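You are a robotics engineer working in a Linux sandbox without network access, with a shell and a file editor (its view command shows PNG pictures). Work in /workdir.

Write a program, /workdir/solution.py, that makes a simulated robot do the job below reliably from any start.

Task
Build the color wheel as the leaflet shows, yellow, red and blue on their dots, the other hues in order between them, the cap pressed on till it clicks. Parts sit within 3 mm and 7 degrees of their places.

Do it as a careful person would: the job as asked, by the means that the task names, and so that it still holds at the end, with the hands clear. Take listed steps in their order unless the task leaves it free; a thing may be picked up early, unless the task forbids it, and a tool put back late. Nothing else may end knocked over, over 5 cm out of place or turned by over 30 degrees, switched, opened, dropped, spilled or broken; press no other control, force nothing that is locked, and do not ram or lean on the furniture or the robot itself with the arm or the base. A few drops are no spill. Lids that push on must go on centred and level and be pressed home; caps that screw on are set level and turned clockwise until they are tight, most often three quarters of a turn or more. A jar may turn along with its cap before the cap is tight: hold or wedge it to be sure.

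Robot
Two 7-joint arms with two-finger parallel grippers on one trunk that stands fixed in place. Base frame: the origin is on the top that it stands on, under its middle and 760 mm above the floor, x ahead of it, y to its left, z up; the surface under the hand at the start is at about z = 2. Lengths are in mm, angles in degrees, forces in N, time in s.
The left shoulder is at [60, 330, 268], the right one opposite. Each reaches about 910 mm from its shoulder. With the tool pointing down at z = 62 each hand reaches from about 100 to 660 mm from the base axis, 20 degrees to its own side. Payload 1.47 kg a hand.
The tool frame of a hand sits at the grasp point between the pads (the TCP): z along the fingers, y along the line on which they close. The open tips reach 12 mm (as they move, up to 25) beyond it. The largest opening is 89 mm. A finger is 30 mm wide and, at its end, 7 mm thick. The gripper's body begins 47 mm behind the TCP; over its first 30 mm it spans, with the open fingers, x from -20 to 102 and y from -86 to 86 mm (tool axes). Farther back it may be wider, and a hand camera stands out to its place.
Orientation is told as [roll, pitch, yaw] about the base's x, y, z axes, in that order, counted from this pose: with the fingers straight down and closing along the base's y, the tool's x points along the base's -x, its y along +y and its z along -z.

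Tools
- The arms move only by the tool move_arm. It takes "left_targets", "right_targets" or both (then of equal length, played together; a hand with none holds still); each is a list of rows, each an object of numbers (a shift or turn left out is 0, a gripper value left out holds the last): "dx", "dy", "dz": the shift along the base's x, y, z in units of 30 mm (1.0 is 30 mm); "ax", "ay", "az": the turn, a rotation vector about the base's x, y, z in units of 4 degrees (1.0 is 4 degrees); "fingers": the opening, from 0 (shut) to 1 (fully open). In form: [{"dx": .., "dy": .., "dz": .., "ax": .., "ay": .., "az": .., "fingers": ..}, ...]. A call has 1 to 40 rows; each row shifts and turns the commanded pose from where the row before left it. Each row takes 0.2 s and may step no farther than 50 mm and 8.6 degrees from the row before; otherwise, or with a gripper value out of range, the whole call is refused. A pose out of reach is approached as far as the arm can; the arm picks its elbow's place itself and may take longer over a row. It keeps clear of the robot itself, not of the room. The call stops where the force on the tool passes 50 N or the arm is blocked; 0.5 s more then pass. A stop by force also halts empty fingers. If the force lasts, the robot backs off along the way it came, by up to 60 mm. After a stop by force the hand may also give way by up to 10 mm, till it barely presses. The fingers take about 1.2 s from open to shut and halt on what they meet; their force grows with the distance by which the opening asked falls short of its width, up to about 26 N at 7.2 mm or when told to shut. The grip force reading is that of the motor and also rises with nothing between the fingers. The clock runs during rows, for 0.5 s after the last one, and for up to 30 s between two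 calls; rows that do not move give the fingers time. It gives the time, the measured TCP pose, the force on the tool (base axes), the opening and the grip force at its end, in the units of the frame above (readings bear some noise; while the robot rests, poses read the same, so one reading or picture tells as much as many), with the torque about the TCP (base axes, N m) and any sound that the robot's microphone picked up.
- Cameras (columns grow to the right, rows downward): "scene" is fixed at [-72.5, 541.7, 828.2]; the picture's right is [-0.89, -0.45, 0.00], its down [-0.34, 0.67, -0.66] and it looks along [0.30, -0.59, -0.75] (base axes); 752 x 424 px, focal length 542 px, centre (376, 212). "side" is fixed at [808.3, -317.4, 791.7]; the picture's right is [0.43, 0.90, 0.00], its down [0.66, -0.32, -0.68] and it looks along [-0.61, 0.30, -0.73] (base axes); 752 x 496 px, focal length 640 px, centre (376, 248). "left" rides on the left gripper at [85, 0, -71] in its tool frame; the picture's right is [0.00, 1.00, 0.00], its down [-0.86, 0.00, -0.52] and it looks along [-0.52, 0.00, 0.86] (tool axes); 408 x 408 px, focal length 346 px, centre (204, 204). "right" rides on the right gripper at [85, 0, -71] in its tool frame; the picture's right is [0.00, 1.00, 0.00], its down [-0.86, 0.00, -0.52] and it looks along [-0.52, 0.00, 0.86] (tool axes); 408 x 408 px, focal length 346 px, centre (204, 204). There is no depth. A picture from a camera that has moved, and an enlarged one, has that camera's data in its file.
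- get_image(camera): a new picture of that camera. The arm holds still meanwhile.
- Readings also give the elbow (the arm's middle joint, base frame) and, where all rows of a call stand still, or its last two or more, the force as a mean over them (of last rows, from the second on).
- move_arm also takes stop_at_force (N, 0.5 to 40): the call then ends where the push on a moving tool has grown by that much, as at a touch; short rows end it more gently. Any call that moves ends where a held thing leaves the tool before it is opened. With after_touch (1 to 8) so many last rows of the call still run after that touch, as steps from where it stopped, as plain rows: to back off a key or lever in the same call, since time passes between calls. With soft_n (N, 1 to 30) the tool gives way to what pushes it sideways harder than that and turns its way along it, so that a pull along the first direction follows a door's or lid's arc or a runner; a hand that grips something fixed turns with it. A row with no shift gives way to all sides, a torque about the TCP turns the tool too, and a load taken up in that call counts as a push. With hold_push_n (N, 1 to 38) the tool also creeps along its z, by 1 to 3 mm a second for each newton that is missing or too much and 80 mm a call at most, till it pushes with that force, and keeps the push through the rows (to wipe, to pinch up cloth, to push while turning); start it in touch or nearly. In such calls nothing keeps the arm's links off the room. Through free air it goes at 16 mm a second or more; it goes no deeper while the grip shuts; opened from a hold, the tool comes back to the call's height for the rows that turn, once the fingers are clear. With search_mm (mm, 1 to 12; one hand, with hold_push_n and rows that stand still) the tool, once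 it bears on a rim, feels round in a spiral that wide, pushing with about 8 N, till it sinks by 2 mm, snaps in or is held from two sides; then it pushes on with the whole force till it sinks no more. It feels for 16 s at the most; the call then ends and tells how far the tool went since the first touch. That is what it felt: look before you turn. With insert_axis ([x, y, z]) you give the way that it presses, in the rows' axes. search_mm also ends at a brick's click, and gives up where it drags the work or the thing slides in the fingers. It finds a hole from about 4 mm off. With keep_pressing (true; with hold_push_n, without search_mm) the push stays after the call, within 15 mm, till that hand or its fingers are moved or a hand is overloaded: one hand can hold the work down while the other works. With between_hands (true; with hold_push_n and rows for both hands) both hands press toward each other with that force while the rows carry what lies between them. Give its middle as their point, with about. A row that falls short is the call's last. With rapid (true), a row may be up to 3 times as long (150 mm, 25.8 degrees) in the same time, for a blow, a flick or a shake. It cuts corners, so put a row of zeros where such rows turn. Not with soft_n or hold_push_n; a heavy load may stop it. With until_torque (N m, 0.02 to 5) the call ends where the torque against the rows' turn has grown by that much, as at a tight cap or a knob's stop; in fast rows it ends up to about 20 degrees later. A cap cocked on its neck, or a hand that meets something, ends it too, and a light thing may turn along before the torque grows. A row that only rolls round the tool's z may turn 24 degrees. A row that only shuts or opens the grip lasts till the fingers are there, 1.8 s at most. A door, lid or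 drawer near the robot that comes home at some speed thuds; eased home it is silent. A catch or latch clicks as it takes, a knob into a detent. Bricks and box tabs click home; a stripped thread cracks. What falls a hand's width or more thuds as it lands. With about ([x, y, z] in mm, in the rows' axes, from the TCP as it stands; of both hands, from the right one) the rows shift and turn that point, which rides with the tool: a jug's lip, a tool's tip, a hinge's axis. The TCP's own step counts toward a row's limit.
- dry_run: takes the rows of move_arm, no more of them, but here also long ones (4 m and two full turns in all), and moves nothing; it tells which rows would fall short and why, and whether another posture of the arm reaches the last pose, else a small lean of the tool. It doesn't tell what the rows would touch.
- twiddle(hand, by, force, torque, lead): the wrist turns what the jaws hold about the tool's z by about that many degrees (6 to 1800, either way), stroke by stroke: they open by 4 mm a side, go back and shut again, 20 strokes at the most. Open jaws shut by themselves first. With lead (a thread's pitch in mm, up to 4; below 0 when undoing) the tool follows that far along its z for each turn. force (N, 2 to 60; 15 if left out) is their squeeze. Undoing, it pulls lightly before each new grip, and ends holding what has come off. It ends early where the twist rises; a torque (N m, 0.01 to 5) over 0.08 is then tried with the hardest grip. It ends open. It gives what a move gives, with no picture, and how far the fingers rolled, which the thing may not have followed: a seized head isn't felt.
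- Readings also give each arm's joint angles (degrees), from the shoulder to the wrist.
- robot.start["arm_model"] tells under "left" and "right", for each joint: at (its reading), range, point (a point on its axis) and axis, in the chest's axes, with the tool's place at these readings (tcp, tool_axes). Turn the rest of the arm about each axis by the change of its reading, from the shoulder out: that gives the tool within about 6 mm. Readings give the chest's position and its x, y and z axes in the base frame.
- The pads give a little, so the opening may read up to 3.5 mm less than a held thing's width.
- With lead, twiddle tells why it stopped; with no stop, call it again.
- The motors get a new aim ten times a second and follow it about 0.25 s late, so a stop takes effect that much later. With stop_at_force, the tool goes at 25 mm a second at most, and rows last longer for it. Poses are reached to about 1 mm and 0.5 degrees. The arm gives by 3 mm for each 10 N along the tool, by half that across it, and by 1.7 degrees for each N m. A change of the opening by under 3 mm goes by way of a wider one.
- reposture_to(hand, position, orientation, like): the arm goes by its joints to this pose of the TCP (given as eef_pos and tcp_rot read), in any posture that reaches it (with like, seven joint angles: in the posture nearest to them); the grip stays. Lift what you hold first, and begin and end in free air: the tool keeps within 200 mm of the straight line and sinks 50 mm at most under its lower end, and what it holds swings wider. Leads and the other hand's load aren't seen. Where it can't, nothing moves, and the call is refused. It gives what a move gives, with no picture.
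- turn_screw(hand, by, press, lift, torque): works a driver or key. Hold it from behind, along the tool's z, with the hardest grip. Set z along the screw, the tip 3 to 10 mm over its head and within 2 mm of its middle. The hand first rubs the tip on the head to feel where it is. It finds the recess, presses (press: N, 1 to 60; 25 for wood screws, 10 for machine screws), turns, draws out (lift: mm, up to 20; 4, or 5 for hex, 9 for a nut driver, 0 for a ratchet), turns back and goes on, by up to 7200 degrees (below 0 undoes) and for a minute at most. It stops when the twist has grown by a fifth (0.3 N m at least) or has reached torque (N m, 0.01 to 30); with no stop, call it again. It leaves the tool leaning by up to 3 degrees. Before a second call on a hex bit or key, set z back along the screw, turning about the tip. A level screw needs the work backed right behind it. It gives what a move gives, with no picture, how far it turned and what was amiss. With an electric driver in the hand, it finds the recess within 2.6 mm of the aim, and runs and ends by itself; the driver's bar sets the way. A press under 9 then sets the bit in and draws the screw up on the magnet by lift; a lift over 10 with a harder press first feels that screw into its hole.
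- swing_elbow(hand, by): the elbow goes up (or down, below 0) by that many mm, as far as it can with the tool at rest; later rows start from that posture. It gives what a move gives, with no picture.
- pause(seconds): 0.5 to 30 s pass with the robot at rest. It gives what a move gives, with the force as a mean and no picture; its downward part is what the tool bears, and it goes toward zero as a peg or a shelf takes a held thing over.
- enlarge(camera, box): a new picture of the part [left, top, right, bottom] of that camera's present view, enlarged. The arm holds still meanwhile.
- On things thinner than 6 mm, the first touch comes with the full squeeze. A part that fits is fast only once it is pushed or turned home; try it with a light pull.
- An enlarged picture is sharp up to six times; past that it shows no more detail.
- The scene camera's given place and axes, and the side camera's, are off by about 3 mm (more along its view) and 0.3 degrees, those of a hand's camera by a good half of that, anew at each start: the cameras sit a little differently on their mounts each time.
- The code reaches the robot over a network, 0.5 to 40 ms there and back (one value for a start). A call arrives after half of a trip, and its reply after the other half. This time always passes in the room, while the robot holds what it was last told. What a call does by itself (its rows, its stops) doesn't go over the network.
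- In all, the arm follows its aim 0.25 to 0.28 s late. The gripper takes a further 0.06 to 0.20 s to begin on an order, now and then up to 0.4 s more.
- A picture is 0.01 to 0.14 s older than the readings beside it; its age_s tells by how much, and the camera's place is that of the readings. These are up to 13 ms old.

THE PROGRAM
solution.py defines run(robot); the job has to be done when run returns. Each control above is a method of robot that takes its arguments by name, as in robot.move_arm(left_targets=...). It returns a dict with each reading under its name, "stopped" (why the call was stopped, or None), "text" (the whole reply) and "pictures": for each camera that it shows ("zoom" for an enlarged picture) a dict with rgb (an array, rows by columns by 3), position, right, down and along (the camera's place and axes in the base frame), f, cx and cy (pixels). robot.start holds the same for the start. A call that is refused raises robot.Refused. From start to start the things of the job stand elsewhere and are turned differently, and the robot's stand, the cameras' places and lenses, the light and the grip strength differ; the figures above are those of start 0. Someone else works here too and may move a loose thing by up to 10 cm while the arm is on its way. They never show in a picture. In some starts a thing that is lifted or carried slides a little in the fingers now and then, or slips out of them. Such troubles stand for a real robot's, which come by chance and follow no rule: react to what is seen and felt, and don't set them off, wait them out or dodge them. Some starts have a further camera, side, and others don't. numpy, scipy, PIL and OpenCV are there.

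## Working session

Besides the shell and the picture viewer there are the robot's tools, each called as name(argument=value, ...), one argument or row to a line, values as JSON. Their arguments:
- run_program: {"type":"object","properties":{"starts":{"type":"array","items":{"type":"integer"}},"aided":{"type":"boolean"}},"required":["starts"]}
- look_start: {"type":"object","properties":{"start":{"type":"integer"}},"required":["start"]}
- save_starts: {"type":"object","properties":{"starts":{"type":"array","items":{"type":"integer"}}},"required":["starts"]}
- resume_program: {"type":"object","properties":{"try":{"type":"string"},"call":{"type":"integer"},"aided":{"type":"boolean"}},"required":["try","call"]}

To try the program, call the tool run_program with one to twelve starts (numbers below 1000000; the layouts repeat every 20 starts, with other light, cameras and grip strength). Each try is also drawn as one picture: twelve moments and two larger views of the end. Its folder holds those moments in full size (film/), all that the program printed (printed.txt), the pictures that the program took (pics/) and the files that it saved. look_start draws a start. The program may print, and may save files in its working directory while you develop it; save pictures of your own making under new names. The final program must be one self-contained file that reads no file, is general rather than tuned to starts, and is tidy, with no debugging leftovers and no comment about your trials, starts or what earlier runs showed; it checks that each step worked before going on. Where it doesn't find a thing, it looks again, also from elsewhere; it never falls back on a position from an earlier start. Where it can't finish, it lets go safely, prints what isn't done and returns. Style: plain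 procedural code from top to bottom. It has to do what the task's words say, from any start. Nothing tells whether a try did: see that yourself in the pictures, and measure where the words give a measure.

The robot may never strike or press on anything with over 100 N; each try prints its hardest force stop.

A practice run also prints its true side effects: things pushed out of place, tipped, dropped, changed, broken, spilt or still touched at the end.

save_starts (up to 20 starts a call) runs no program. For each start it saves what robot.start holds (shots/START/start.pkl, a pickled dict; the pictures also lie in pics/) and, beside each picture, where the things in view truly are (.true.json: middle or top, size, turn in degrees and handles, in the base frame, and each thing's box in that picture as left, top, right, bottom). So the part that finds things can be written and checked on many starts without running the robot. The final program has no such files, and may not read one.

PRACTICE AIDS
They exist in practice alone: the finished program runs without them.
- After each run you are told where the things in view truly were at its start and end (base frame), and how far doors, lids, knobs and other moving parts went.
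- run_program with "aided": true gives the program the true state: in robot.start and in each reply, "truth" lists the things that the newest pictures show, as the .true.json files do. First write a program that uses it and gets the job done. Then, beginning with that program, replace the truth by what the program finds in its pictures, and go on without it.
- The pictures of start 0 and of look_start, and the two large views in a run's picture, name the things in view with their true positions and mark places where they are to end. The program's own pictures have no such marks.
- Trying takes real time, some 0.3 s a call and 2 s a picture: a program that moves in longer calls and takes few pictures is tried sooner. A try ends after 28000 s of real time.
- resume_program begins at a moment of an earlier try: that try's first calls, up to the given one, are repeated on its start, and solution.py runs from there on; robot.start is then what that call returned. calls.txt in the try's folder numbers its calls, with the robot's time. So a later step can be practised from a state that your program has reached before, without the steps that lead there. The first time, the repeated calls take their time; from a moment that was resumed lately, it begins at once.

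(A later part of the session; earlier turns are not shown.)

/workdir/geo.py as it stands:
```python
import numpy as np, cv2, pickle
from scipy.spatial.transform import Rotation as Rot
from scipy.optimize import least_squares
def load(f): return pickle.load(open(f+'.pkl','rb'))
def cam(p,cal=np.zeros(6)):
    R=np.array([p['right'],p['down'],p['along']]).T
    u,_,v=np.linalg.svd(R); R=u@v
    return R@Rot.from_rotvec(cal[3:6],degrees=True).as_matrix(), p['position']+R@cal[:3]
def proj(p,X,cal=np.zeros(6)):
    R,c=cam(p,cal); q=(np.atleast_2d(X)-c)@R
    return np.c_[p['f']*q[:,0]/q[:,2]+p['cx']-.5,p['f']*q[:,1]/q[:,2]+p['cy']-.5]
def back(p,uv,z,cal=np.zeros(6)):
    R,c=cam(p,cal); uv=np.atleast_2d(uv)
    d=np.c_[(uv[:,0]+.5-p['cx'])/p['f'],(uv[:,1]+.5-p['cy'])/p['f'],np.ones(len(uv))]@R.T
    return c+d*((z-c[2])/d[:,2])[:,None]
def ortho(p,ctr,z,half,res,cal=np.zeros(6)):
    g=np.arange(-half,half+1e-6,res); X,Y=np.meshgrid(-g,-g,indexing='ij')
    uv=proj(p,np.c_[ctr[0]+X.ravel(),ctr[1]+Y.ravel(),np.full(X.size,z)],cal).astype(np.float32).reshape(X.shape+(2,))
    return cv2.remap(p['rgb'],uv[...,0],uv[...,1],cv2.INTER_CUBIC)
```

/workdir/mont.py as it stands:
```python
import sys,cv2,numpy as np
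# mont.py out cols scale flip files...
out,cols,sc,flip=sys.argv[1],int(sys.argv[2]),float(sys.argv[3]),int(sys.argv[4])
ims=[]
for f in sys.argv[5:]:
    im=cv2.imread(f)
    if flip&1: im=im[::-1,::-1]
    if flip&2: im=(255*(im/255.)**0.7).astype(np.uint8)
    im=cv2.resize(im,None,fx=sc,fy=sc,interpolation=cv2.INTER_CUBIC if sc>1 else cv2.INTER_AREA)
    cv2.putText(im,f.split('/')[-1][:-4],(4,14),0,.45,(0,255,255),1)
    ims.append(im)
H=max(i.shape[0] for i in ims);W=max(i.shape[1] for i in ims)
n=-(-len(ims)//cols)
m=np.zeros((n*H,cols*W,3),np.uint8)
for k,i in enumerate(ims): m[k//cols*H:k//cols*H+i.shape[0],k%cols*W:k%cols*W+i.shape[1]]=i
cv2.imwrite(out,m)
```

run_program(
  starts=[6],
)

```text
start 6: the program ran to its end; ended at 14 s after 37 calls; force stops 0; side effects: none; picture: runs/005_start6/film.png
truly, at the start (base frame, mm): color wheel base middle [230.0, 4.0, 34.0], turned -169.0 degrees; yellow tile middle [267.0, 265.0, 23.0], turned -90.0 degrees; amber tile middle [325.0, 210.0, 21.0], turned -98.0 degrees; orange tile middle [209.0, 320.0, 23.0], turned 90.0 degrees; vermilion tile middle [341.0, 413.0, 19.0], turned -86.0 degrees; red tile middle [209.0, 210.0, 23.0], turned -105.0 degrees; magenta tile middle [325.0, 320.0, 21.0], turned -105.0 degrees; violet tile middle [164.0, 385.0, 19.0], turned 75.0 degrees; indigo tile middle [267.0, 320.0, 21.0], turned -98.0 degrees; blue tile middle [325.0, 265.0, 23.0], turned 80.0 degrees; teal tile middle [209.0, 265.0, 21.0], turned -80.0 degrees; green tile middle [267.0, 210.0, 23.0], turned 90.0 degrees; lime tile middle [267.0, 375.0, 21.0], turned 80.0 degrees; yellow center piece middle [265.0, -213.0, 23.0], turned -90.0 degrees; red center piece middle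 [323.0, -213.0, 23.0], turned -90.0 degrees; blue center piece middle [170.0, -207.0, 20.0], turned 81.0 degrees
truly, at the end (base frame, mm): color wheel base middle [230.0, 4.0, 34.0], turned -169.0 degrees; yellow tile middle [267.0, 265.0, 23.0], turned -90.0 degrees; amber tile middle [325.0, 210.0, 21.0], turned -98.0 degrees; vermilion tile middle [341.0, 413.0, 19.0], turned -86.0 degrees; red tile middle [209.0, 210.0, 23.0], turned -105.0 degrees; magenta tile middle [325.0, 320.0, 21.0], turned -105.0 degrees; indigo tile middle [267.0, 320.0, 21.0], turned -98.0 degrees; blue tile middle [325.0, 265.0, 23.0], turned 80.0 degrees; teal tile middle [209.0, 265.0, 21.0], turned -80.0 degrees; green tile middle [267.0, 210.0, 23.0], turned 90.0 degrees; lime tile middle [267.0, 375.0, 21.0], turned 80.0 degrees; yellow center piece middle [265.0, -213.0, 23.0], turned -90.0 degrees; red center piece middle [323.0, -213.0, 23.0], turned -90.0 degrees; blue center piece middle [170.0, -207.0, 20.0], turned 81.0 degrees; spindle collar middle [270.0, -285.0, 22.0], turned -14.0 degrees; black pointer middle [267.0, -348.0, 22.0], turned -90.0 degrees
ees; no clear posture reaches the last pose from here) 0.5
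left -> [330 300 150] [0, 0, 180] got [332.9, 308.4, 158.1] [0.2, 0.2, 57.8] [-92.9, -115.3, 54.5, 150.8, 71.1, 129.2, 175.5] None 8.3 26.2 [0.1, 0.0, 0.4]
left -> [280 320  90] [0, 0, 180] got [332.8, 309.6, 158.2] [0.2, 0.2, 57.8] [-93.0, -115.2, 54.5, 150.8, 71.0, 129.1, 175.4] None 9.1 26.2 [0.0, 0.5, 0.0]
[120.2, 55.2, 172.2]
left -> [250 320  90] [0, 0, 180] got [331.9, 310.5, 158.3] [0.2, 0.3, 58.3] [-93.6, -115.9, 54.2, 150.9, 71.0, 129.9, 175.3] None 9.8 26.2 [0.1, 0.7, -0.1]
[120.8, 55.1, 168.1]
left -> [230 320  90] [0, 0, 180] got [331.7, 311.6, 158.0] [-0.1, 0.7, 58.8] [-94.0, -115.4, 54.2, 151.0, 71.1, 129.9, 175.4] None 10.6 26.2 [-0.2, 0.0, 0.5]
[123.4, 55.2, 167.0]
left -> [209 320  90] [0, 0, 180] got [330.6, 312.6, 159.4] [-0.1, 0.7, 58.9] [-94.1, -115.3, 54.0, 151.1, 70.7, 129.8, 175.1] None 11.3 26.2 [-0.7, -0.7, 0.3]
[123.0, 51.8, 169.2]
left -> [190 320  90] [0, 0, 180] got [330.7, 312.6, 159.3] [-0.1, 0.7, 59.3] [-94.1, -115.3, 54.0, 151.1, 70.7, 129.8, 175.6] None 12.1 26.2 [0.3, -0.1, 0.1]
[123.0, 51.8, 169.2]
left -> [170 320  90] [0, 0, 180] got [329.5, 313.3, 159.0] [0.3, 1.0, 59.9] [-94.9, -115.8, 53.8, 150.8, 70.4, 130.7, 175.4] None 12.9 26.2 [0.1, 0.8, 0.0]
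[127.3, 59.7, 170.1]
left -> [330 300 150] [0, 0, 180] got [329.5, 314.3, 160.0] [0.2, 1.0, 59.9] [-95.2, -115.5, 53.7, 150.7, 70.2, 130.5, 175.2] None 13.7 26.2 [-0.3, -1.1, -0.5]
left -> [230   0 150] [0, 0, 90] got [328.6, 313.3, 160.0] [0.3, 1.0, 59.8] [-94.9, -115.6, 53.6, 150.8, 70.1, 130.6, 175.3] None 14.4 26.2 [-0.3, 0.2, -0.1]
t: 14.4
left_eef_pos: [328.6, 313.3, 160.0]
left_tcp_rot: [0.3, 1.0, 59.8]
left_contact_force: [-0.3, 0.2, -0.1]
left_ft_torque: [0.0, -0.01, 0.03]
left_width: 26.2
left_gripper_force: 0.0
left_joint angles: [-94.9, -115.6, 53.6, 150.8, 70.1, 130.6, 175.3]
left_elbow: [122.3, 53.3, 169.6]
left hand out of reach, approached as far as the arm can: row 1 (row 1: joint 2, 7 at its end (1 is at the shoulder); short by 35.0 mm and 3.0 degrees)
right_eef_pos: [300.9, -329.7, 252.1]
right_tcp_rot: [0.2, -0.1, -30.1]
right_contact_force: [0.0, 0.2, 0.5]
right_ft_torque: [0.0, 0.01, 0.0]
right_width: 26.6
right_gripper_force: 0.1
right_joint angles: [21.9, -51.4, -16.2, 151.6, -12.8, 78.7, -135.8]
right_elbow: [-117.9, -419.0, 492.2]
left joints allow a turn about the tool's z of: [360.0, 0.0]
chest position: [0.0, 0.2, 268.0]
chest axes: [[1.0, 0.0, 0.0], [0.0, 1.0, 0.0], [0.0, 0.0, 1.0]]
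```

```bash
cd /workdir; cat runs/005*/printed.txt
```

```text
right -> [ 300 -330  250] [0, 0, -30] got [300.9, -329.9, 252.2] [0.2, -0.1, -30.1] [21.9, -51.5, -16.2, 151.6, -12.8, 78.7, -135.8] None 3.0 26.6 [0.0, -1.0, -0.2]
left -> [330 300 150] [0, 0, 60] got [333.2, 307.4, 158.1] [0.2, 0.2, 57.3] [-92.7, -115.3, 54.5, 150.7, 71.1, 129.3, 175.3] None 6.0 26.2 [-0.2, 0.6, 0.0]
[[330, 300, 150, 30], [209, 320, 120, 30], [209, 320, 48, 30]] left hand would fall short: row 2, 3 (row 2: the arm would meet the robot's body; short by 116.0 mm and 0.0 degrees; another posture of the arm reaches the last pose) 0.48
[[330, 300, 150, 90], [209, 320, 120, 90], [209, 320, 48, 90]] left hand would fall short: row 1, 2, 3 (row 1: joint 2, 7 at its end (1 is at the shoulder); short by 12.0 mm and 33.0 degrees; another posture of the arm reaches the last pose) 0.13
[[330, 300, 150, 180], [209, 320, 120, 180], [209, 320, 48, 180]] left hand would fall short: row 1, 2, 3 (row 1: joint 2, 7 at its end (1 is at the shoulder); short by 12.0 mm and 123.0 degrees; another posture of the arm reaches the last pose) 0.2
[[330, 300, 150, 270], [209, 320, 120, 270], [209, 320, 48, 270]] left hand would fall short: row 1, 2, 3 (row 1: joint 2, 7 at its end (1 is at the shoulder); short by 12.0 mm and 212.0 degrees; another posture of the arm reaches the last pose) 0.41
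[[330, 300, 150, 330], [209, 320, 120, 330], [209, 320, 48, 330]] left hand would fall short: row 1, 2, 3 (row 1: joint 2, 7 at its end (1 is at the shoulder); short by 12.0 mm and 272.0 degrees; no clear posture reaches the last pose from here; it does with the tool turned by [-13.0, 7.0, 0.0] degrees about the base axes) 0.51
[[330, 300, 150, 30], [209, 265, 120, 30], [209, 265, 48, 30]] left hand would fall short: row 2, 3 (row 2: the arm would meet the robot's body; short by 119.0 mm and 0.0 degrees; another posture of the arm reaches the last pose) 0.14
[[330, 300, 150, 90], [209, 265, 120, 90], [209, 265, 48, 90]] left hand would fall short: row 1, 2, 3 (row 1: joint 2, 7 at its end (1 is at the shoulder); short by 12.0 mm and 33.0 degrees; another posture of the arm reaches the last pose) 0.12
[[330, 300, 150, 180], [209, 265, 120, 180], [209, 265, 48, 180]] left hand would fall short: row 1, 2, 3 (row 1: joint 2, 7 at its end (1 is at the shoulder); short by 12.0 mm and 123.0 degrees; another posture of the arm reaches the last pose) 0.18
[[330, 300, 150, 270], [209, 265, 120, 270], [209, 265, 48, 270]] left hand would fall short: row 1, 3 (row 1: joint 2, 7 at its end (1 is at the shoulder); short by 12.0 mm and 212.0 degrees; another posture of the arm reaches the last pose) 0.38
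[[330, 300, 150, 330], [209, 265, 120, 330], [209, 265, 48, 330]] left hand would fall short: row 1, 2, 3 (row 1: joint 2, 7 at its end (1 is at the shoulder); short by 12.0 mm and 272.0 degrees; no clear posture reaches the last pose from here; it does with the tool turned by [-4.0, 14.0, 0.0] degrees about the base axes) 0.47
[[330, 300, 150, 30], [209, 375, 120, 30], [209, 375, 48, 30]] left hand would fall short: row 2, 3 (row 2: the arm would meet the robot's body; short by 103.0 mm and 0.0 degrees; no clear posture reaches the last pose from here; it does with the tool turned by [4.0, 14.0, 0.0] degrees about the base axes) 0.17
[[330, 300, 150, 90], [209, 375, 120, 90], [209, 375, 48, 90]] left hand would fall short: row 1, 2, 3 (row 1: joint 2, 7 at its end (1 is at the shoulder); short by 12.0 mm and 33.0 degrees; another posture of the arm reaches the last pose) 0.13
[[330, 300, 150, 180], [209, 375, 120, 180], [209, 375, 48, 180]] left hand would fall short: row 1, 2, 3 (row 1: joint 2, 7 at its end (1 is at the shoulder); short by 12.0 mm and 123.0 degrees; another posture of the arm reaches the last pose) 0.19
[[330, 300, 150, 270], [209, 375, 120, 270], [209, 375, 48, 270]] left hand would fall short: row 1, 2, 3 (row 1: joint 2, 7 at its end (1 is at the shoulder); short by 12.0 mm and 212.0 degrees; another posture of the arm reaches the last pose) 0.4
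[[330, 300, 150, 330], [209, 375, 120, 330], [209, 375, 48, 330]] left hand would fall short: row 1, 2, 3 (row 1: joint 2, 7 at its end (1 is at the shoulder); short by 12.0 mm and 272.0 degrees; another posture of the arm reaches the last pose) 0.46
[[330, 300, 150, 30], [164, 385, 120, 30], [164, 385, 48, 30]] left hand would fall short: row 2, 3 (row 2: the arm would meet the robot's body; short by 161.0 mm and 0.0 degrees; no clear posture reaches the last pose from here) 0.19
[[330, 300, 150, 90], [164, 385, 120, 90], [164, 385, 48, 90]] left hand would fall short: row 1, 2, 3 (row 1: joint 2, 7 at its end (1 is at the shoulder); short by 12.0 mm and 33.0 degrees; no clear posture reaches the last pose from here; it does with the tool turned by [-11.0, 11.0, 0.0] degrees about the base axes) 0.14
[[330, 300, 150, 180], [164, 385, 120, 180], [164, 385, 48, 180]] left hand would fall short: row 1, 2, 3 (row 1: joint 2, 7 at its end (1 is at the shoulder); short by 12.0 mm and 123.0 degrees; no clear posture reaches the last pose from here; it does with the tool turned by [-15.0, 0.0, 0.0] degrees about the base axes) 0.19
[[330, 300, 150, 270], [164, 385, 120, 270], [164, 385, 48, 270]] left hand would fall short: row 1, 2, 3 (row 1: joint 2, 7 at its end (1 is at the shoulder); short by 12.0 mm and 212.0 degrees; no clear posture reaches the last pose from here; it does with the tool turned by [-11.0, 11.0, 0.0] degrees about the base axes) 0.4
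[[330, 300, 150, 330], [164, 385, 120, 330], [164, 385, 48, 330]] left hand would fall short: row 1, 2, 3 (row 1: joint 2, 7 at its end (1 is at the shoulder); short by 12.0 mm and 272.0 degrees; no clear posture reaches the last pose from here; it does with the tool turned by [-13.0, 7.0, 0.0] degrees about the base axes) 0.46
[[330, 300, 150, 30], [165, 330, 120, 30], [165, 330, 48, 30]] left hand would fall short: row 2, 3 (row 2: the arm would meet the robot's body; short by 160.0 mm and 0.0 degrees; no clear posture reaches the last pose from here) 0.19
[[330, 300, 150, 90], [165, 330, 120, 90], [165, 330, 48, 90]] left hand would fall short: row 1, 2, 3 (row 1: joint 2, 7 at its end (1 is at the shoulder); short by 12.0 mm and 33.0 degrees; no clear posture reaches the last pose from here) 0.15
[[330, 300, 150, 180], [165, 330, 120, 180], [165, 330, 48, 180]] left hand would fall short: row 1, 2, 3 (row 1: joint 2, 7 at its end (1 is at the shoulder); short by 12.0 mm and 123.0 degrees; no clear posture reaches the last pose from here) 0.22
[[330, 300, 150, 270], [165, 330, 120, 270], [165, 330, 48, 270]] left hand would fall short: row 1, 2, 3 (row 1: joint 2, 7 at its end (1 is at the shoulder); short by 12.0 mm and 212.0 degrees; no clear posture reaches the last pose from here) 0.49
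[[330, 300, 150, 330], [165, 330, 120, 330], [165, 330, 48, 330]] left hand would fall short: row 1, 2, 3 (row 1: joint 2, 7 at its end (1 is at the shoulder); short by 12.0 mm and 272.0 degrees; no clear posture reaches the last pose from here) 0.5
left -> [330 300 150] [0, 0, 180] got [332.9, 308.4, 158.1] [0.2, 0.2, 57.8] [-92.9, -115.3, 54.5, 150.8, 71.1, 129.2, 175.5] None 8.3 26.2 [0.1, 0.0, 0.4]
left -> [280 320  90] [0, 0, 180] got [332.8, 309.6, 158.2] [0.2, 0.2, 57.8] [-93.0, -115.2, 54.5, 150.8, 71.0, 129.1, 175.4] None 9.1 26.2 [0.0, 0.5, 0.0]
[120.2, 55.2, 172.2]
left -> [250 320  90] [0, 0, 180] got [331.9, 310.5, 158.3] [0.2, 0.3, 58.3] [-93.6, -115.9, 54.2, 150.9, 71.0, 129.9, 175.3] None 9.8 26.2 [0.1, 0.7, -0.1]
[120.8, 55.1, 168.1]
left -> [230 320  90] [0, 0, 180] got [331.7, 311.6, 158.0] [-0.1, 0.7, 58.8] [-94.0, -115.4, 54.2, 151.0, 71.1, 129.9, 175.4] None 10.6 26.2 [-0.2, 0.0, 0.5]
[123.4, 55.2, 167.0]
left -> [209 320  90] [0, 0, 180] got [330.6, 312.6, 159.4] [-0.1, 0.7, 58.9] [-94.1, -115.3, 54.0, 151.1, 70.7, 129.8, 175.1] None 11.3 26.2 [-0.7, -0.7, 0.3]
[123.0, 51.8, 169.2]
left -> [190 320  90] [0, 0, 180] got [330.7, 312.6, 159.3] [-0.1, 0.7, 59.3] [-94.1, -115.3, 54.0, 151.1, 70.7, 129.8, 175.6] None 12.1 26.2 [0.3, -0.1, 0.1]
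[123.0, 51.8, 169.2]
left -> [170 320  90] [0, 0, 180] got [329.5, 313.3, 159.0] [0.3, 1.0, 59.9] [-94.9, -115.8, 53.8, 150.8, 70.4, 130.7, 175.4] None 12.9 26.2 [0.1, 0.8, 0.0]
[127.3, 59.7, 170.1]
left -> [330 300 150] [0, 0, 180] got [329.5, 314.3, 160.0] [0.2, 1.0, 59.9] [-95.2, -115.5, 53.7, 150.7, 70.2, 130.5, 175.2] None 13.7 26.2 [-0.3, -1.1, -0.5]
left -> [230   0 150] [0, 0, 90] got [328.6, 313.3, 160.0] [0.3, 1.0, 59.8] [-94.9, -115.6, 53.6, 150.8, 70.1, 130.6, 175.3] None 14.4 26.2 [-0.3, 0.2, -0.1]
t: 14.4
left_eef_pos: [328.6, 313.3, 160.0]
left_tcp_rot: [0.3, 1.0, 59.8]
left_contact_force: [-0.3, 0.2, -0.1]
left_ft_torque: [0.0, -0.01, 0.03]
left_width: 26.2
left_gripper_force: 0.0
left_joint angles: [-94.9, -115.6, 53.6, 150.8, 70.1, 130.6, 175.3]
left_elbow: [122.3, 53.3, 169.6]
left hand out of reach, approached as far as the arm can: row 1 (row 1: joint 2, 7 at its end (1 is at the shoulder); short by 35.0 mm and 3.0 degrees)
right_eef_pos: [300.9, -329.7, 252.1]
right_tcp_rot: [0.2, -0.1, -30.1]
right_contact_force: [0.0, 0.2, 0.5]
right_ft_torque: [0.0, 0.01, 0.0]
right_width: 26.6
right_gripper_force: 0.1
right_joint angles: [21.9, -51.4, -16.2, 151.6, -12.8, 78.7, -135.8]
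right_elbow: [-117.9, -419.0, 492.2]
left joints allow a turn about the tool's z of: [360.0, 0.0]
chest position: [0.0, 0.2, 268.0]
chest axes: [[1.0, 0.0, 0.0], [0.0, 1.0, 0.0], [0.0, 0.0, 1.0]]
```

```bash
cd /workdir; cat > t2.py <<'E'
from geo import *
import sys
d='runs/004_start3/'
cal=np.load('v/cal3r.npy')
def tri(obs,cal=cal):
    def res(X): return np.concatenate([proj(load(d+n),X,cal)[0]-(407-np.array(uv)) for n,uv in obs])
    s=least_squares(res,[267,60,20.]); return s.x.round(2),s.fun.round(1)
C=np.array([266.77,60.49,0])
# pixel positions read in the turned pictures
for name,obs in dict(
 pintop=[('pin0',(185.5,215)),('pin1',(184,122)),('pin6',(183.5,79))],
 hubtop=[('hub0',(195,208)),('hub1',(194,188)),('hub6',(190,169))],
 ribinnerL=[('near0',(117,127)),('near1',(92,66)),('near6',(83,47))],
 rimouterL=[('near0',(54,364)),],
 ).items():
    if len(obs)>1:
        X,r=tri(obs); print(name,X-C,r)
def bp(n,uv,z): return (back(load(d+n),407-np.array(uv,float),z,cal)-C).round(2)
for z in (24,25,26): print(z,bp('far0',[(54,54),(338,53),(62,90),(328,89),(115,289),(280,289)],z).tolist())
print('floor',bp('far0',[(77,105),(315,105),(121,284),(273,284)],20.2).tolist())
print('floor near',bp('near0',[(122,137),(272,137),(80,311),(315,311)],20.2).tolist())
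print('pin r',bp('pin0',[(141,215),(230,215),(163,215),(209,215)],65).tolist())
print('hub r',bp('pin0',[(103,215),(271,215)],26).tolist())
print('dot r',bp('far0',[(141,195),(251,195)],20.4).tolist(),bp('hub0',[(129,0),(261,0)],20.4).tolist())
print('cen',(bp('cenz0',[(48,222),(68,186),(151,138),(247,138),(330,185),(351,221),(259,276),(141,276)],18)+C).tolist())
print('cen knob',(bp('cenz0',[(174,207),(223,207),(198.5,183),(198.5,232)],34.5)+C).tolist())
cal=np.zeros(6)
print('tile',(bp('tilY0',[(71,97),(337,97),(285,294),(123,294)],17.5)+C).round(1).tolist())
print('tile knob',(bp('tilY0',[(178,193),(266,193),(222,149),(222,237)],34.5)+C).round(1).tolist())
print('tile',(bp('tilI0',[(93,80),(358,118),(280,304),(118,282)],17.5)+C).round(1).tolist())
print('tile knob',(bp('tilI0',[(160,147),(246,158),(235,238),(150,228)],31.5)+C).round(1).tolist())
E
python3 t2.py
```

```text
pintop [-2.40e-01  2.00e-02  6.81e+01] [-0.  -1.5 -0.3  3.1  0.3 -2.4]
hubtop [-0.24 -0.05 24.46] [-0.3 -0.8  0.3  1.7 -0.  -1.1]
ribinnerL [-50.54  13.51  24.47] [-0.7 -1.3 -0.6  2.2  1.  -1.3]
24 [[90.75, 24.3, 24.0], [90.9, -24.37, 24.0], [84.58, 22.94, 24.0], [84.73, -22.65, 24.0], [50.47, 13.89, 24.0], [50.45, -14.38, 24.0]]
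25 [[90.3, 24.18, 25.0], [90.45, -24.25, 25.0], [84.16, 22.82, 25.0], [84.31, -22.54, 25.0], [50.22, 13.82, 25.0], [50.2, -14.31, 25.0]]
26 [[89.85, 24.06, 26.0], [90.0, -24.13, 26.0], [83.74, 22.71, 26.0], [83.89, -22.43, 26.0], [49.97, 13.75, 26.0], [49.95, -14.24, 26.0]]
floor [[83.55, 20.76, 20.2], [83.53, -20.79, 20.2], [52.29, 13.11, 20.2], [52.27, -13.42, 20.2]]
floor near [[-53.14, 13.05, 20.2], [-53.18, -13.13, 20.2], [-83.49, 20.42, 20.2], [-83.56, -20.6, 20.2]]
pin r [[-0.11, 4.08, 65.0], [-0.12, -4.02, 65.0], [-0.11, 2.08, 65.0], [-0.12, -2.11, 65.0]]
hub r [[-0.24, 9.48, 26.0], [-0.26, -9.52, 26.0]]
dot r [[67.76, 9.6, 20.4], [67.75, -9.59, 20.4]] [[30.1, 9.56, 20.4], [30.09, -9.63, 20.4]]
cen [[260.54999999999995, -120.88999999999999, 18.0], [270.44, -126.47, 18.0], [283.53999999999996, -149.42999999999998, 18.0], [283.38, -175.92, 18.0], [270.26, -198.75, 18.0], [260.28999999999996, -204.49, 18.0], [245.26999999999998, -178.98999999999998, 18.0], [245.48999999999998, -146.42999999999998, 18.0]]
cen knob [[264.59999999999997, -156.42, 34.5], [264.52, -168.67999999999998, 34.5], [270.56, -162.59, 34.5], [258.31, -162.51, 34.5]]
tile [[282.7, 334.3, 17.5], [282.8, 294.3, 17.5], [253.2, 302.1, 17.5], [253.1, 326.4, 17.5]]
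tile knob [[268.1, 320.6, 34.5], [268.1, 308.7, 34.5], [274.1, 314.7, 34.5], [262.1, 314.6, 34.5]]
tile [[285.1, 386.7, 17.5], [279.5, 346.9, 17.5], [251.6, 358.6, 17.5], [254.8, 382.9, 17.5]]
tile knob [[274.4, 374.0, 31.5], [272.9, 362.1, 31.5], [261.8, 363.6, 31.5], [263.2, 375.4, 31.5]]
```

```bash
cd /workdir; cat > lib1.py <<'E'
import numpy as np, cv2, pickle, time
from scipy.spatial.transform import Rotation as Rot
DOWN=np.diag([-1.,1.,-1.])
W={}
def frame(R=np.eye(3),p=(0,0,0)):
    T=np.eye(4);T[:3,:3]=R;T[:3,3]=p;return T
def note(r):
    if 'left_eef_pos' in r: W['r']=r
    return r
def tool(h):
    r=W['r']; return frame(Rot.from_euler('xyz',r[h+'_tcp_rot'],degrees=True).as_matrix()@DOWN,r[h+'_eef_pos'])
def chain(h,q):
    m=W['arm'][h]; n=len(q); R=np.tile(np.eye(3),(n,1,1)); t=np.tile(W['chest'],(n,1)); P=[];A=[]
    for j,(p,a) in enumerate(zip(np.array(m['point']),np.array(m['axis']))):
        a=a/np.linalg.norm(a); P.append(R@p+t); A.append(R@a)
        K=np.cross(np.eye(3),a); d=np.radians(q[:,j]-m['at'][j])[:,None,None]
        R=R@(np.eye(3)+np.sin(d)*K+(1-np.cos(d))*(K@K)); t=P[-1]-R@p
    T=np.tile(np.eye(4),(n,1,1)); T[:,:3,:3]=R@np.array(m['tool_axes']).T; T[:,:3,3]=R@m['tcp']+t
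    return T,np.stack(P,1),np.stack(A,1)
def solve(h,T):
    m=W['arm'][h]; s=np.array(m['point'][0])+W['chest']; n=len(T)
    w=T[:,:3,3]-245*T[:,:3,2]-s; q=np.tile([0,-10.,0,135,0,55,0],(n,1))
    q[:,0]=np.degrees(np.arctan2(w[:,1],w[:,0]))*np.sign(m['axis'][0][2])
    F,P,A=chain(h,q); q[:,6]=np.degrees(np.arctan2((np.cross(F[:,:3,0],T[:,:3,0])*A[:,6]).sum(1),(F[:,:3,0]*T[:,:3,0]).sum(1)))
    use=[0,1,3,4,5,6]
    for i in range(14):
        F,P,A=chain(h,q)
        e=np.c_[T[:,:3,3]-F[:,:3,3],200*Rot.from_matrix(T[:,:3,:3]@F[:,:3,:3].transpose(0,2,1)).as_rotvec()]
        J=np.concatenate([np.cross(A,F[:,None,:3,3]-P),200*A],2)[:,use]
        d=np.degrees(np.linalg.solve(J@J.transpose(0,2,1)+30*np.eye(6),J@e[...,None]))[...,0]
        q[:,use]+=d*np.minimum(1,25/(np.abs(d).max(1,keepdims=True)+1e-9))
    q[:,6]=(q[:,6]+180)%360-180
    return q,np.linalg.norm(e,axis=1)
def rows(path,T0,step=40,turn=8,fingers=None):
    out=[]
    for T in path:
        d=T[:3,3]-T0[:3,3]; rv=Rot.from_matrix(T[:3,:3]@T0[:3,:3].T).as_rotvec(degrees=True)
        n=int(max(1,np.ceil(np.linalg.norm(d)/step),np.ceil(np.linalg.norm(rv)/turn)))
        row=dict(zip(['dx','dy','dz','ax','ay','az'],[float(x) for x in np.r_[d/n/30,rv/n/4]]))
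        if fingers is not None: row['fingers']=fingers
        out+=[dict(row) for _ in range(n)]; T0=T
    return out
def jpath(h,T):
    q0=np.array(W['r'][h+'_joint angles']); q1,e=solve(h,T[None]); q1=q1[0]; T0=tool(h)
    n=int(max(np.abs(q1-q0).max()/7,np.linalg.norm(T[:3,3]-T0[:3,3])/35))+1
    s=np.arange(1,n+1)/n; F=chain(h,q0+s[:,None]*(q1-q0))[0]; F[:,2,3]=T0[2,3]+s*(T[2,3]-T0[2,3]); F[-1]=T
    return F,q1,e[0]
def go(robot,h,T,fingers=None,still=1):
    F,q1,e=jpath(h,T); rs=rows(F,tool(h),48,8.5,fingers)+[{'dx':0}]*still
    for i in range(0,len(rs),40): r=note(robot.move_arm(**{h+'_targets':rs[i:i+40]}))
    print(h,T[:3,3].round(),'err',(tool(h)[:3,3]-T[:3,3]).round(1),'q',q1.round(),round(e,1),'got',np.round(r[h+'_joint angles']),r['stopped'],r['t'],len(rs),[l for l in r['text'].split('\n') if 'reach' in l])
    return r
def campose(P,dist,yaw,off):
    R=Rot.from_euler('xyz',[0,31.2-off,yaw],degrees=True).as_matrix()@DOWN
    return frame(R,np.array(P)-dist*(R@[-.518,0,.8554])-R@[85,0,-71])
def save(name,pic,h=None):
    pic=dict(pic)
    if h: pic['hand']=h; pic['tool']=tool(h); pic['width']=W['r'][h+'_width']; pic['r']={k:v for k,v in W['r'].items() if k not in('pictures',)}
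    cv2.imwrite(name+'.png',pic['rgb'][:,:,::-1]); pickle.dump(pic,open(name+'.pkl','wb'))
def shot(robot,h,name):
    r=robot.get_image(camera=h); note(r); pic=r['pictures'][h]; pic['truth']=r.get('truth'); save(name,pic,h); W['pic']=pic; return pic
def zoom(robot,h,P,half,name):
    pic=W['pic']; d=np.array(P)-pic['position']; z=d@pic['along']
    u=pic['cx']+pic['f']*d@pic['right']/z; v=pic['cy']+pic['f']*d@pic['down']/z
    u=int(np.clip(u,half,408-half)); v=int(np.clip(v,half,408-half))
    r=robot.enlarge(camera=h,box=[u-half,v-half,u+half,v+half]); save(name,r['pictures']['zoom'],h)
def begin(robot):
    note(robot.start); W['arm']=robot.start['arm_model']; W['chest']=np.array(robot.start['chest position'])
def pose(p,yaw,pitch=0): return frame(Rot.from_euler('xyz',[0,pitch,yaw],degrees=True).as_matrix()@DOWN,p)
np.set_printoptions(suppress=True,linewidth=200)
E
cat lib1.py > solution.py; cat >> solution.py <<'E'
def up(robot,h):
    r=note(robot.swing_elbow(hand=h,by=300)); print(' swing',np.round(r[h+'_joint angles']),r['t'],r['stopped'],r['text'].split('\n')[0])
def run(robot):
    begin(robot)
    go(robot,'right',pose([330,-300,300],-90)); up(robot,'right')
    go(robot,'left',pose([330,300,300],90)); up(robot,'left')
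    go(robot,'left',pose([290,150,200],0))
    for k,(yaw) in enumerate((0,90)):
        go(robot,'left',pose([290,150,200],yaw))
        go(robot,'right',campose([290,150,250],300,90+180+180,80)) if 0 else None
        if k==0:
            # camera of the right hand looking along +y
            R=Rot.from_euler('xyz',[0,-50,90],degrees=True).as_matrix()@DOWN
            R=frame(np.array([[0,1,0],[0,0,1],[1,0,0.]]).T@np.eye(3))[:3,:3]
            z=np.array([0,np.sin(np.radians(70)),-np.cos(np.radians(70))]); x=np.array([0,np.cos(np.radians(70)),np.sin(np.radians(70))])
            z=np.array([0,np.cos(np.radians(-20)),np.sin(np.radians(20))]); x=np.array([0,-z[2],z[1]])
            R=np.c_[x,np.cross(z,x),z]; al=R@[-.518,0,.8554]
            go(robot,'right',frame(R,np.array([290,150,250])-290*al-R@[85,0,-71]))
        for f in (1,.3,.13,0):
            r=note(robot.move_arm(left_targets=[{'fingers':f}])); print(f,r['left_width'],r['t'],r['left_gripper_force'])
            shot(robot,'right','g%d_%d'%(k,f*100))
            if k==0: shot(robot,'left','own%d'%(f*100))
    for d in (.3,.3,-.3,-.3,1,1,-1,-1,3,-3):
        p=tool('left')[:3,3]; r=note(robot.move_arm(left_targets=[{'dx':d/30,'dy':d/30}])); print(d,(tool('left')[:3,3]-p).round(2))
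E

```

```text
(no output)
```

run_program(
  starts=[6],
)

```text
start 6: the program ran to its end; ended at 48 s after 38 calls; force stops 0; side effects: none; picture: runs/006_start6/film.png
truly, at the start (base frame, mm): color wheel base middle [230.0, 4.0, 34.0], turned -169.0 degrees; yellow tile middle [267.0, 265.0, 23.0], turned -90.0 degrees; amber tile middle [325.0, 210.0, 21.0], turned -98.0 degrees; orange tile middle [209.0, 320.0, 23.0], turned 90.0 degrees; vermilion tile middle [341.0, 413.0, 19.0], turned -86.0 degrees; red tile middle [209.0, 210.0, 23.0], turned -105.0 degrees; magenta tile middle [325.0, 320.0, 21.0], turned -105.0 degrees; violet tile middle [164.0, 385.0, 19.0], turned 75.0 degrees; indigo tile middle [267.0, 320.0, 21.0], turned -98.0 degrees; blue tile middle [325.0, 265.0, 23.0], turned 80.0 degrees; teal tile middle [209.0, 265.0, 21.0], turned -80.0 degrees; green tile middle [267.0, 210.0, 23.0], turned 90.0 degrees; lime tile middle [267.0, 375.0, 21.0], turned 80.0 degrees; yellow center piece middle [265.0, -213.0, 23.0], turned -90.0 degrees; red center piece middle [323.0, -213.0, 23.0], turned -90.0 degrees; blue center piece middle [170.0, -207.0, 20.0], turned 81.0 degrees
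truly, at the end (base frame, mm): color wheel base middle [230.0, 4.0, 34.0], turned -169.0 degrees; yellow tile middle [267.0, 265.0, 23.0], turned -90.0 degrees; amber tile middle [325.0, 210.0, 21.0], turned -98.0 degrees; orange tile middle [209.0, 320.0, 23.0], turned 90.0 degrees; vermilion tile middle [341.0, 413.0, 19.0], turned -86.0 degrees; red tile middle [209.0, 210.0, 23.0], turned -105.0 degrees; magenta tile middle [325.0, 320.0, 21.0], turned -105.0 degrees; violet tile middle [164.0, 385.0, 19.0], turned 75.0 degrees; indigo tile middle [267.0, 320.0, 21.0], turned -98.0 degrees; blue tile middle [325.0, 265.0, 23.0], turned 80.0 degrees; teal tile middle [209.0, 265.0, 21.0], turned -80.0 degrees; green tile middle [267.0, 210.0, 23.0], turned 90.0 degrees; lime tile middle [267.0, 375.0, 21.0], turned 80.0 degrees; yellow center piece middle [265.0, -213.0, 23.0], turned -90.0 degrees; red center piece middle [323.0, -213.0, 23.0], turned -90.0 degrees; blue center piece middle [170.0, -207.0, 20.0], turned 81.0 degrees
right [ 330. -300.  300.] err [ 0.1  0.1 -0.3] q [  6. -41.   0. 140.  -0.  81. -84.] 0.0 got [ 17. -42.  -7. 140.  -5.  81. -78.] None 3.1 12 []
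 swing [ 17. -42.  -7. 140.  -5.  81. -78.] 4.0 None t: 4.0
left [330. 300. 300.] err [ 0.2  0.7 -0.9] q [  6. -41.   0. 140.  -0.  81. -84.] 0.0 got [ 32. -44. -18. 140. -12.  83. -70.] None 11.8 36 []
 swing [ 22. -42. -11. 140.  -8.  82. -75.] 12.8 None t: 12.8
left [290. 150. 200.] err [-1.1 -0.2  0.2] q [  38.  -34.    0.  152.   -0.   62. -142.] 0.0 got [  53.  -36.  -14.  152.   -9.   63. -134.] None 17.6 21 []
left [290. 150. 200.] err [0.  0.1 0.3] q [  38.  -34.    0.  152.   -0.   62. -142.] 0.0 got [  53.  -36.  -14.  153.   -9.   62. -134.] None 19.0 4 []
right [290. -39. 251.] err [-0.8 -1.   0.3] q [  22.   43.    0.  152.  -74. -115.  -15.] 0.4 got [  86. -107. -117.  172.    4.   13. -119.] None 25.8 31 []
1 88.8 26.6 0.1
0.3 26.6 28.2 0.1
0.13 11.9 29.5 0.1
0 0.0 30.6 16.9
left [290. 150. 200.] err [ 0.6 -0.4  0.3] q [ 38. -34.   0. 152.  -0.  62. -52.] 0.0 got [ 34. -34.   4. 152.   3.  62. -54.] None 34.0 13 []
1 88.8 35.9 0.2
0.3 26.8 37.8 0.0
0.13 11.7 39.0 0.0
0 0.0 40.2 16.9
0.3 [0. 0. 0.]
0.3 [0. 0. 0.]
-0.3 [0. 0. 0.]
-0.3 [0. 0. 0.]
1 [-0.2  1.4  0. ]
1 [2.  1.2 0. ]
-1 [-1.3 -1.7  1.3]
-1 [-0.9 -1.2 -0.5]
3 [2.6 3.7 0.2]
-3 [-3.2 -2.8 -0.1]
```

```bash
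cd /workdir; d=runs/006_start6; python3 mont.py v/a.png 4 1 3 $d/g0_{100,30,13,0}.png $d/g1_{100,30,13,0}.png $d/own{100,30,13,0}.png
```

```text
(no output)
```

View /workdir/v/a.png

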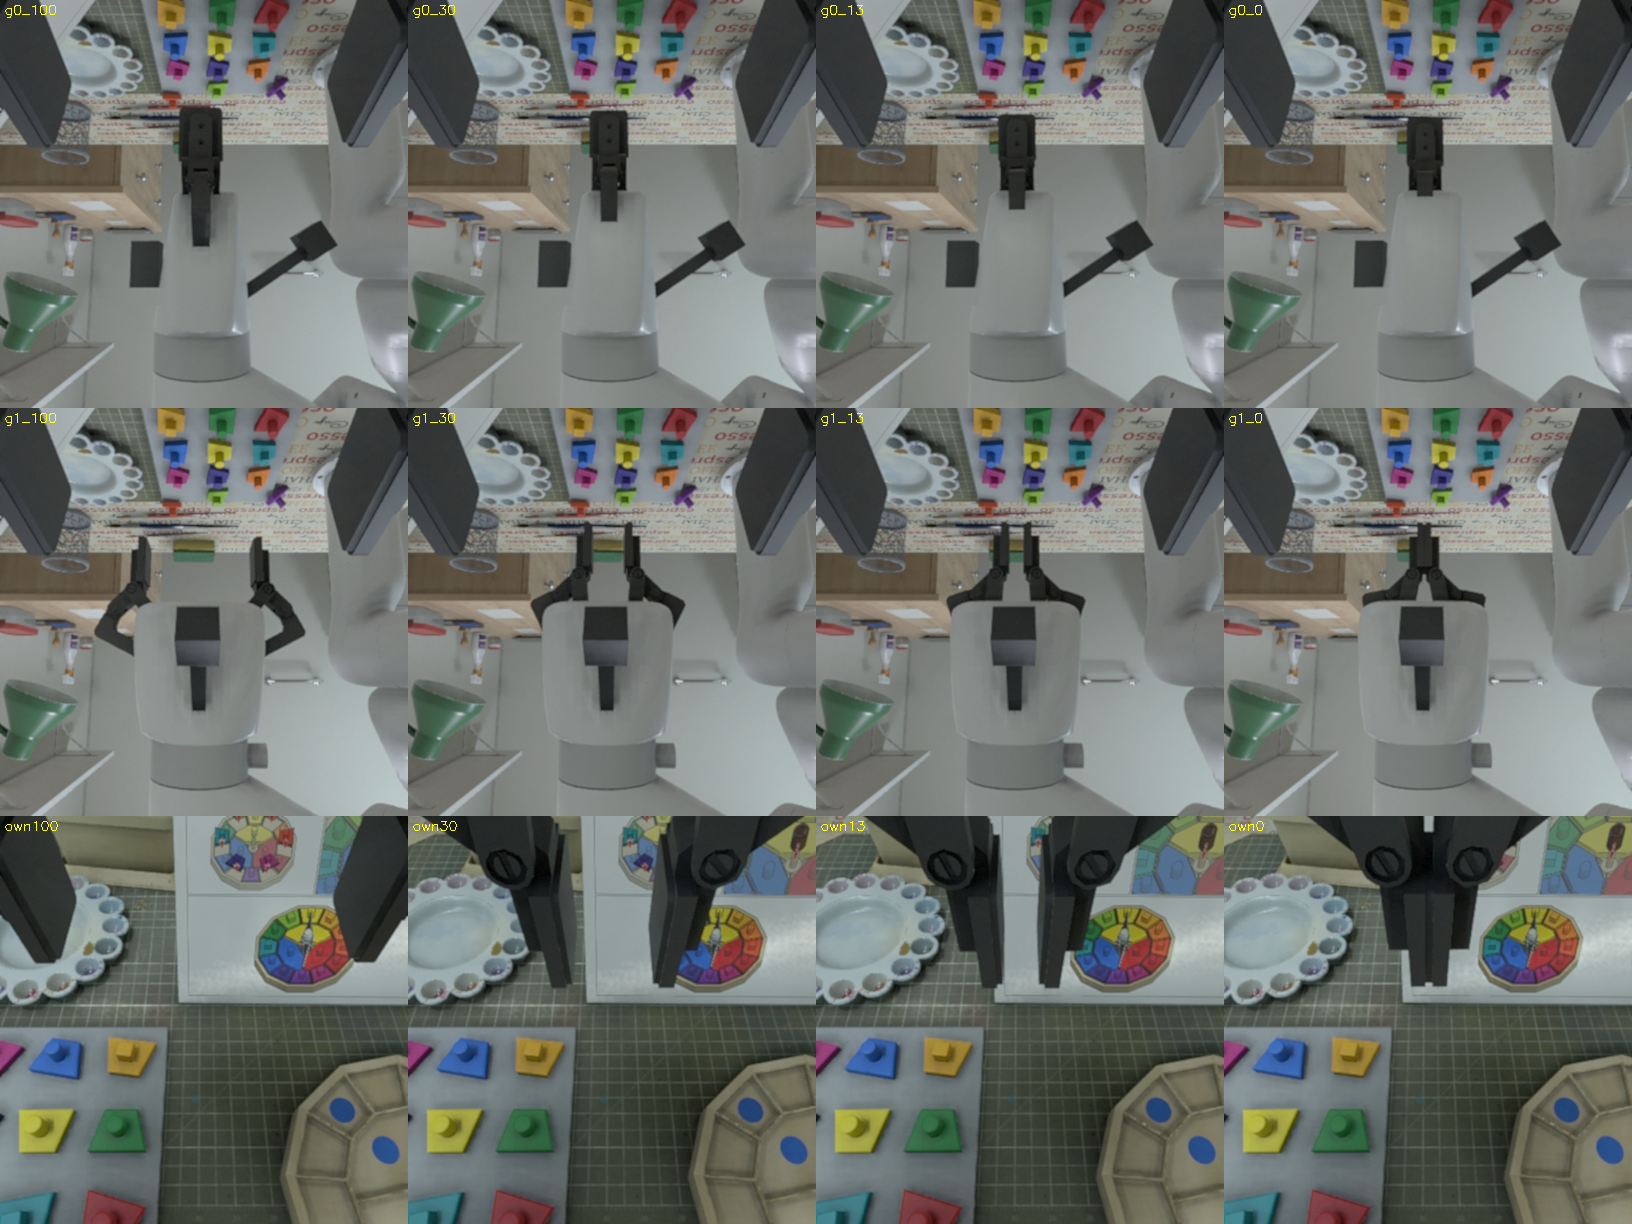

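```bash
cd /workdir; cat > t3.py <<'E'
from geo import *
d='runs/006_start6/'
ims=[]
def rect(n,axis,off,lim,zr,res):
    p=load(d+n); r=p['r']
    R=Rot.from_euler('xyz',r['left_tcp_rot'],degrees=True).as_matrix()@np.diag([-1,1,-1.]); t=np.array(r['left_eef_pos'])
    a=np.arange(lim[0],lim[1],res); z=np.arange(zr[0],zr[1],res); Z,A=np.meshgrid(z,a,indexing='ij')
    L=np.zeros(Z.shape+(3,)); L[...,2]=Z; L[...,axis]=A; L[...,1-axis]=off
    uv=proj(p,L.reshape(-1,3)@R.T+t).astype(np.float32).reshape(Z.shape+(2,))
    im=cv2.remap(p['rgb'],uv[...,0],uv[...,1],cv2.INTER_CUBIC)[...,::-1]; im=(255*(im/255.)**.6).astype(np.uint8).copy()
    st=20 if res>.3 else 10
    for v in range(-200,200,st):
        x=int((v-lim[0])/res); y=int((v-zr[0])/res); c=(0,255,255) if v else (0,0,255)
        im[:,x:x+1]=im[:,x:x+1]*.6+np.array(c)*.4 if 0<=x<im.shape[1] else im[:,x:x+1]; im[y:y+1]=im[y:y+1]*.6+np.array(c)*.4 if 0<=y<im.shape[0] else im[y:y+1]
        cv2.putText(im,str(v),(x,10),0,.33,(0,0,255),1); cv2.putText(im,str(v),(0,y),0,.33,(0,0,255),1)
    return im
top=np.hstack([rect('g0_13',0,0,(-90,130),(-170,40),.42),rect('g1_100',1,0,(-110,110),(-170,40),.42),rect('g1_30',1,0,(-110,110),(-170,40),.42)])
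bot=np.hstack([rect('g0_13',0,-10,(-55,55),(-65,40),.21),rect('g1_13',1,10,(-55,55),(-65,40),.21),rect('g1_100',1,10,(-10,100),(-65,40),.21)])
cv2.imwrite('v/a.png',np.vstack([top,bot]))
E
python3 t3.py
```

```text
(no output)
```

View /workdir/v/a.png

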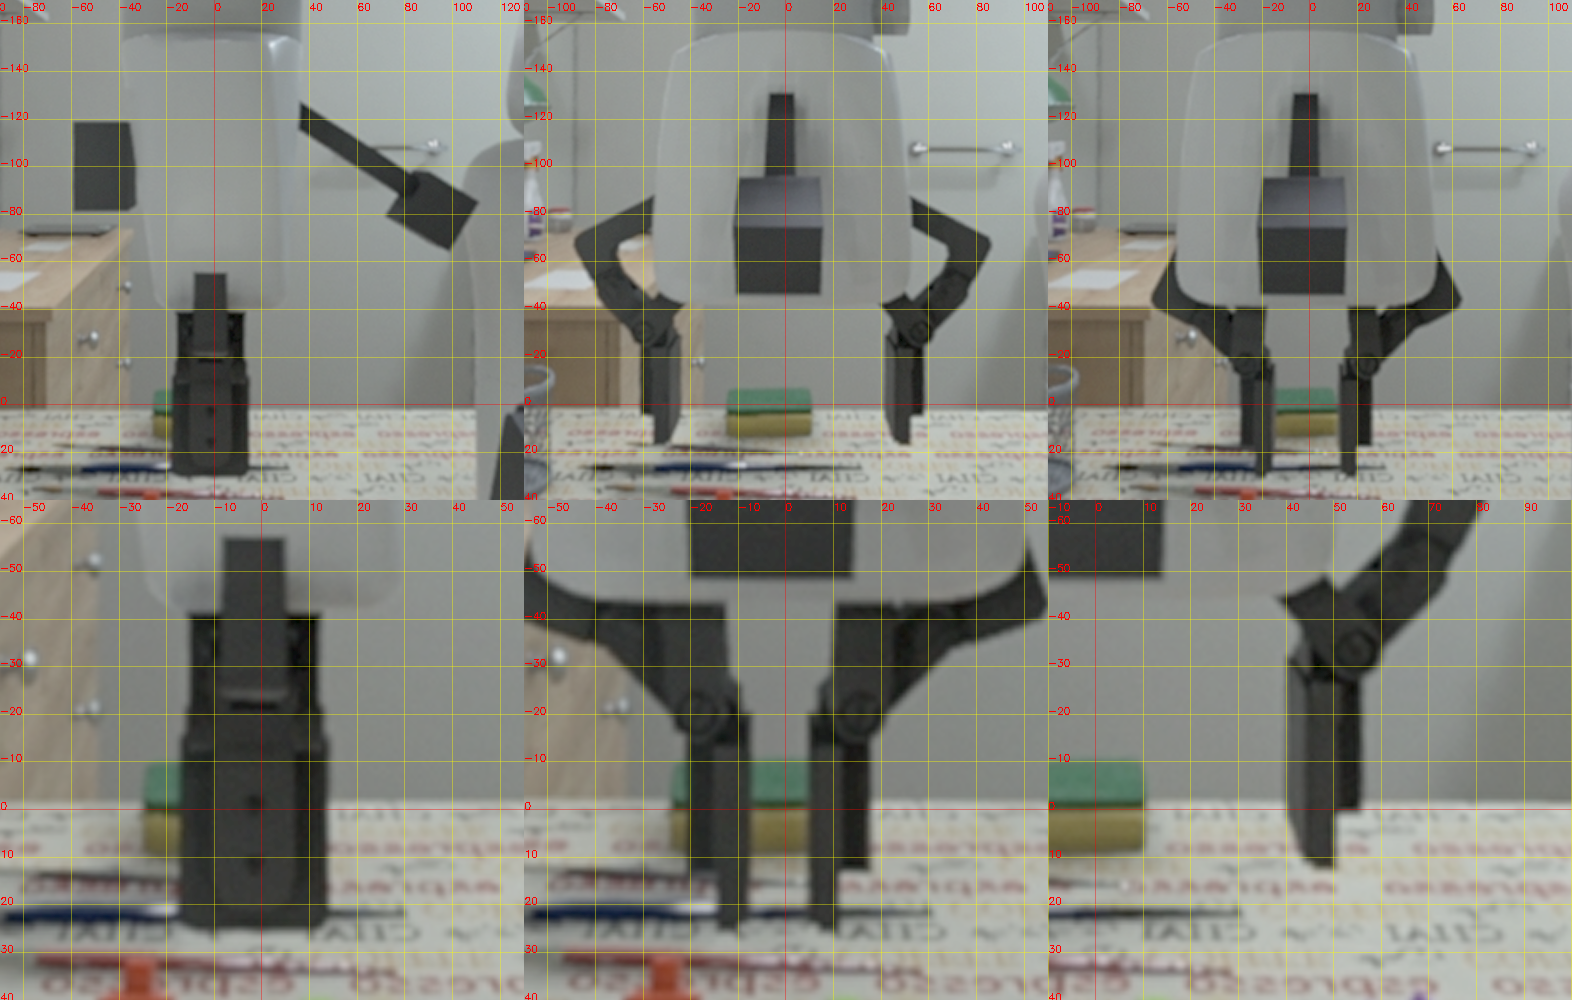

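```bash
cd /workdir; cat lib1.py > solution.py; cat >> solution.py <<'E'
HP=np.array([[x,y,z] for x,y,z in [(15,50,15),(15,-50,15),(-15,50,15),(-15,-50,15),(0,88,-65),(0,-88,-65),(111,15,-80),(111,-15,-80),(99,0,-64),(-60,22,-80),(-60,-22,-80),(37,53,-150),(-37,53,-150),(37,-53,-150),(-37,-53,-150),(45,0,-260),(-45,0,-260),(0,45,-260),(0,-45,-260)]],float)
def safe(F):
    X=np.einsum('nij,pj->npi',F[:,:3,:3],HP)+F[:,None,:3,3]
    bad=((X[...,0]>355+.35*X[...,2])&(X[...,2]<265))|(X[...,2]<75)
    for c in ((60,330),(60,-330),(0,0)): bad|=np.hypot(X[...,0]-c[0],X[...,1]-c[1])<85
    return ~bad.any(1)
def look(robot,h,P,dist,offs,name,avoid=None):
    T=np.array([campose(P,dist,y,o) for y in range(0,360,15) for o in offs]); q,e=solve(h,T)
    ok=(e<1)&(np.abs(q[:,6])<145)&(q[:,3]<170)&(q[:,3]>45)&(q[:,5]>22)&(np.abs(q[:,4])<75)&(q[:,1]>-75)&safe(T)
    c=np.abs(q-W['r'][h+'_joint angles'])@[1,1,0,1,1,1,.4]+.5*np.abs(q[:,4])
    al=T[:,:3,:3]@[-.518,0,.8554]
    if avoid is not None: ok&=al@avoid<np.cos(np.radians(25))
    for i in np.argsort(c):
        if ok[i] and safe(jpath(h,T[i])[0]).all():
            go(robot,h,T[i],still=0); shot(robot,h,name); return al[i]
    print('NO VIEW',name)
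def up(robot,h):
    if abs(W['r'][h+'_joint angles'][2])>12: r=note(robot.swing_elbow(hand=h,by=300))
def run(robot):
    begin(robot)
    tr={t['name']:t for t in robot.start['truth']}
    for h,s in (('right',-1),('left',1)):
        T=tool(h); T[2,3]=max(T[2,3],330); go(robot,h,T,still=0)
        go(robot,h,pose([330,s*330,330],s*90),still=0); up(robot,h)
    for h,s in (('right',-1),('left',1)):
        for k,y in enumerate((130,400)):
            a=look(robot,h,[260,s*y,10],400,[0,10],'s%s%d0'%(h[0],k))
            look(robot,h,[260,s*y,10],400,[20,31],'s%s%d1'%(h[0],k),a)
        up(robot,h)
        if h=='right':
            b=np.array(tr['color wheel base']['centre'],float)
            ys=np.median([t['centre'][1] for n,t in tr.items() if 'tile' in n]) -590
            a=look(robot,h,[265,ys-10,15],240,[0,10],'r0'); look(robot,h,[265,ys-10,15],230,[31,40],'r1',a)
            a=look(robot,h,b,230,[0,10],'br0'); look(robot,h,b,220,[31,40],'br1',a)
        else:
            c=np.mean([t['centre'] for n,t in tr.items() if 'tile' in n],0)
            a=look(robot,h,c,270,[0,10],'l0'); look(robot,h,c,260,[31,40],'l1',a)
            a=look(robot,h,b,230,[0,10],'bl0'); look(robot,h,b,220,[31,40],'bl1',a)
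        if h=='right': go(robot,h,pose([300,-400,300],-90),still=0)
E
```

```text
(no output)
```

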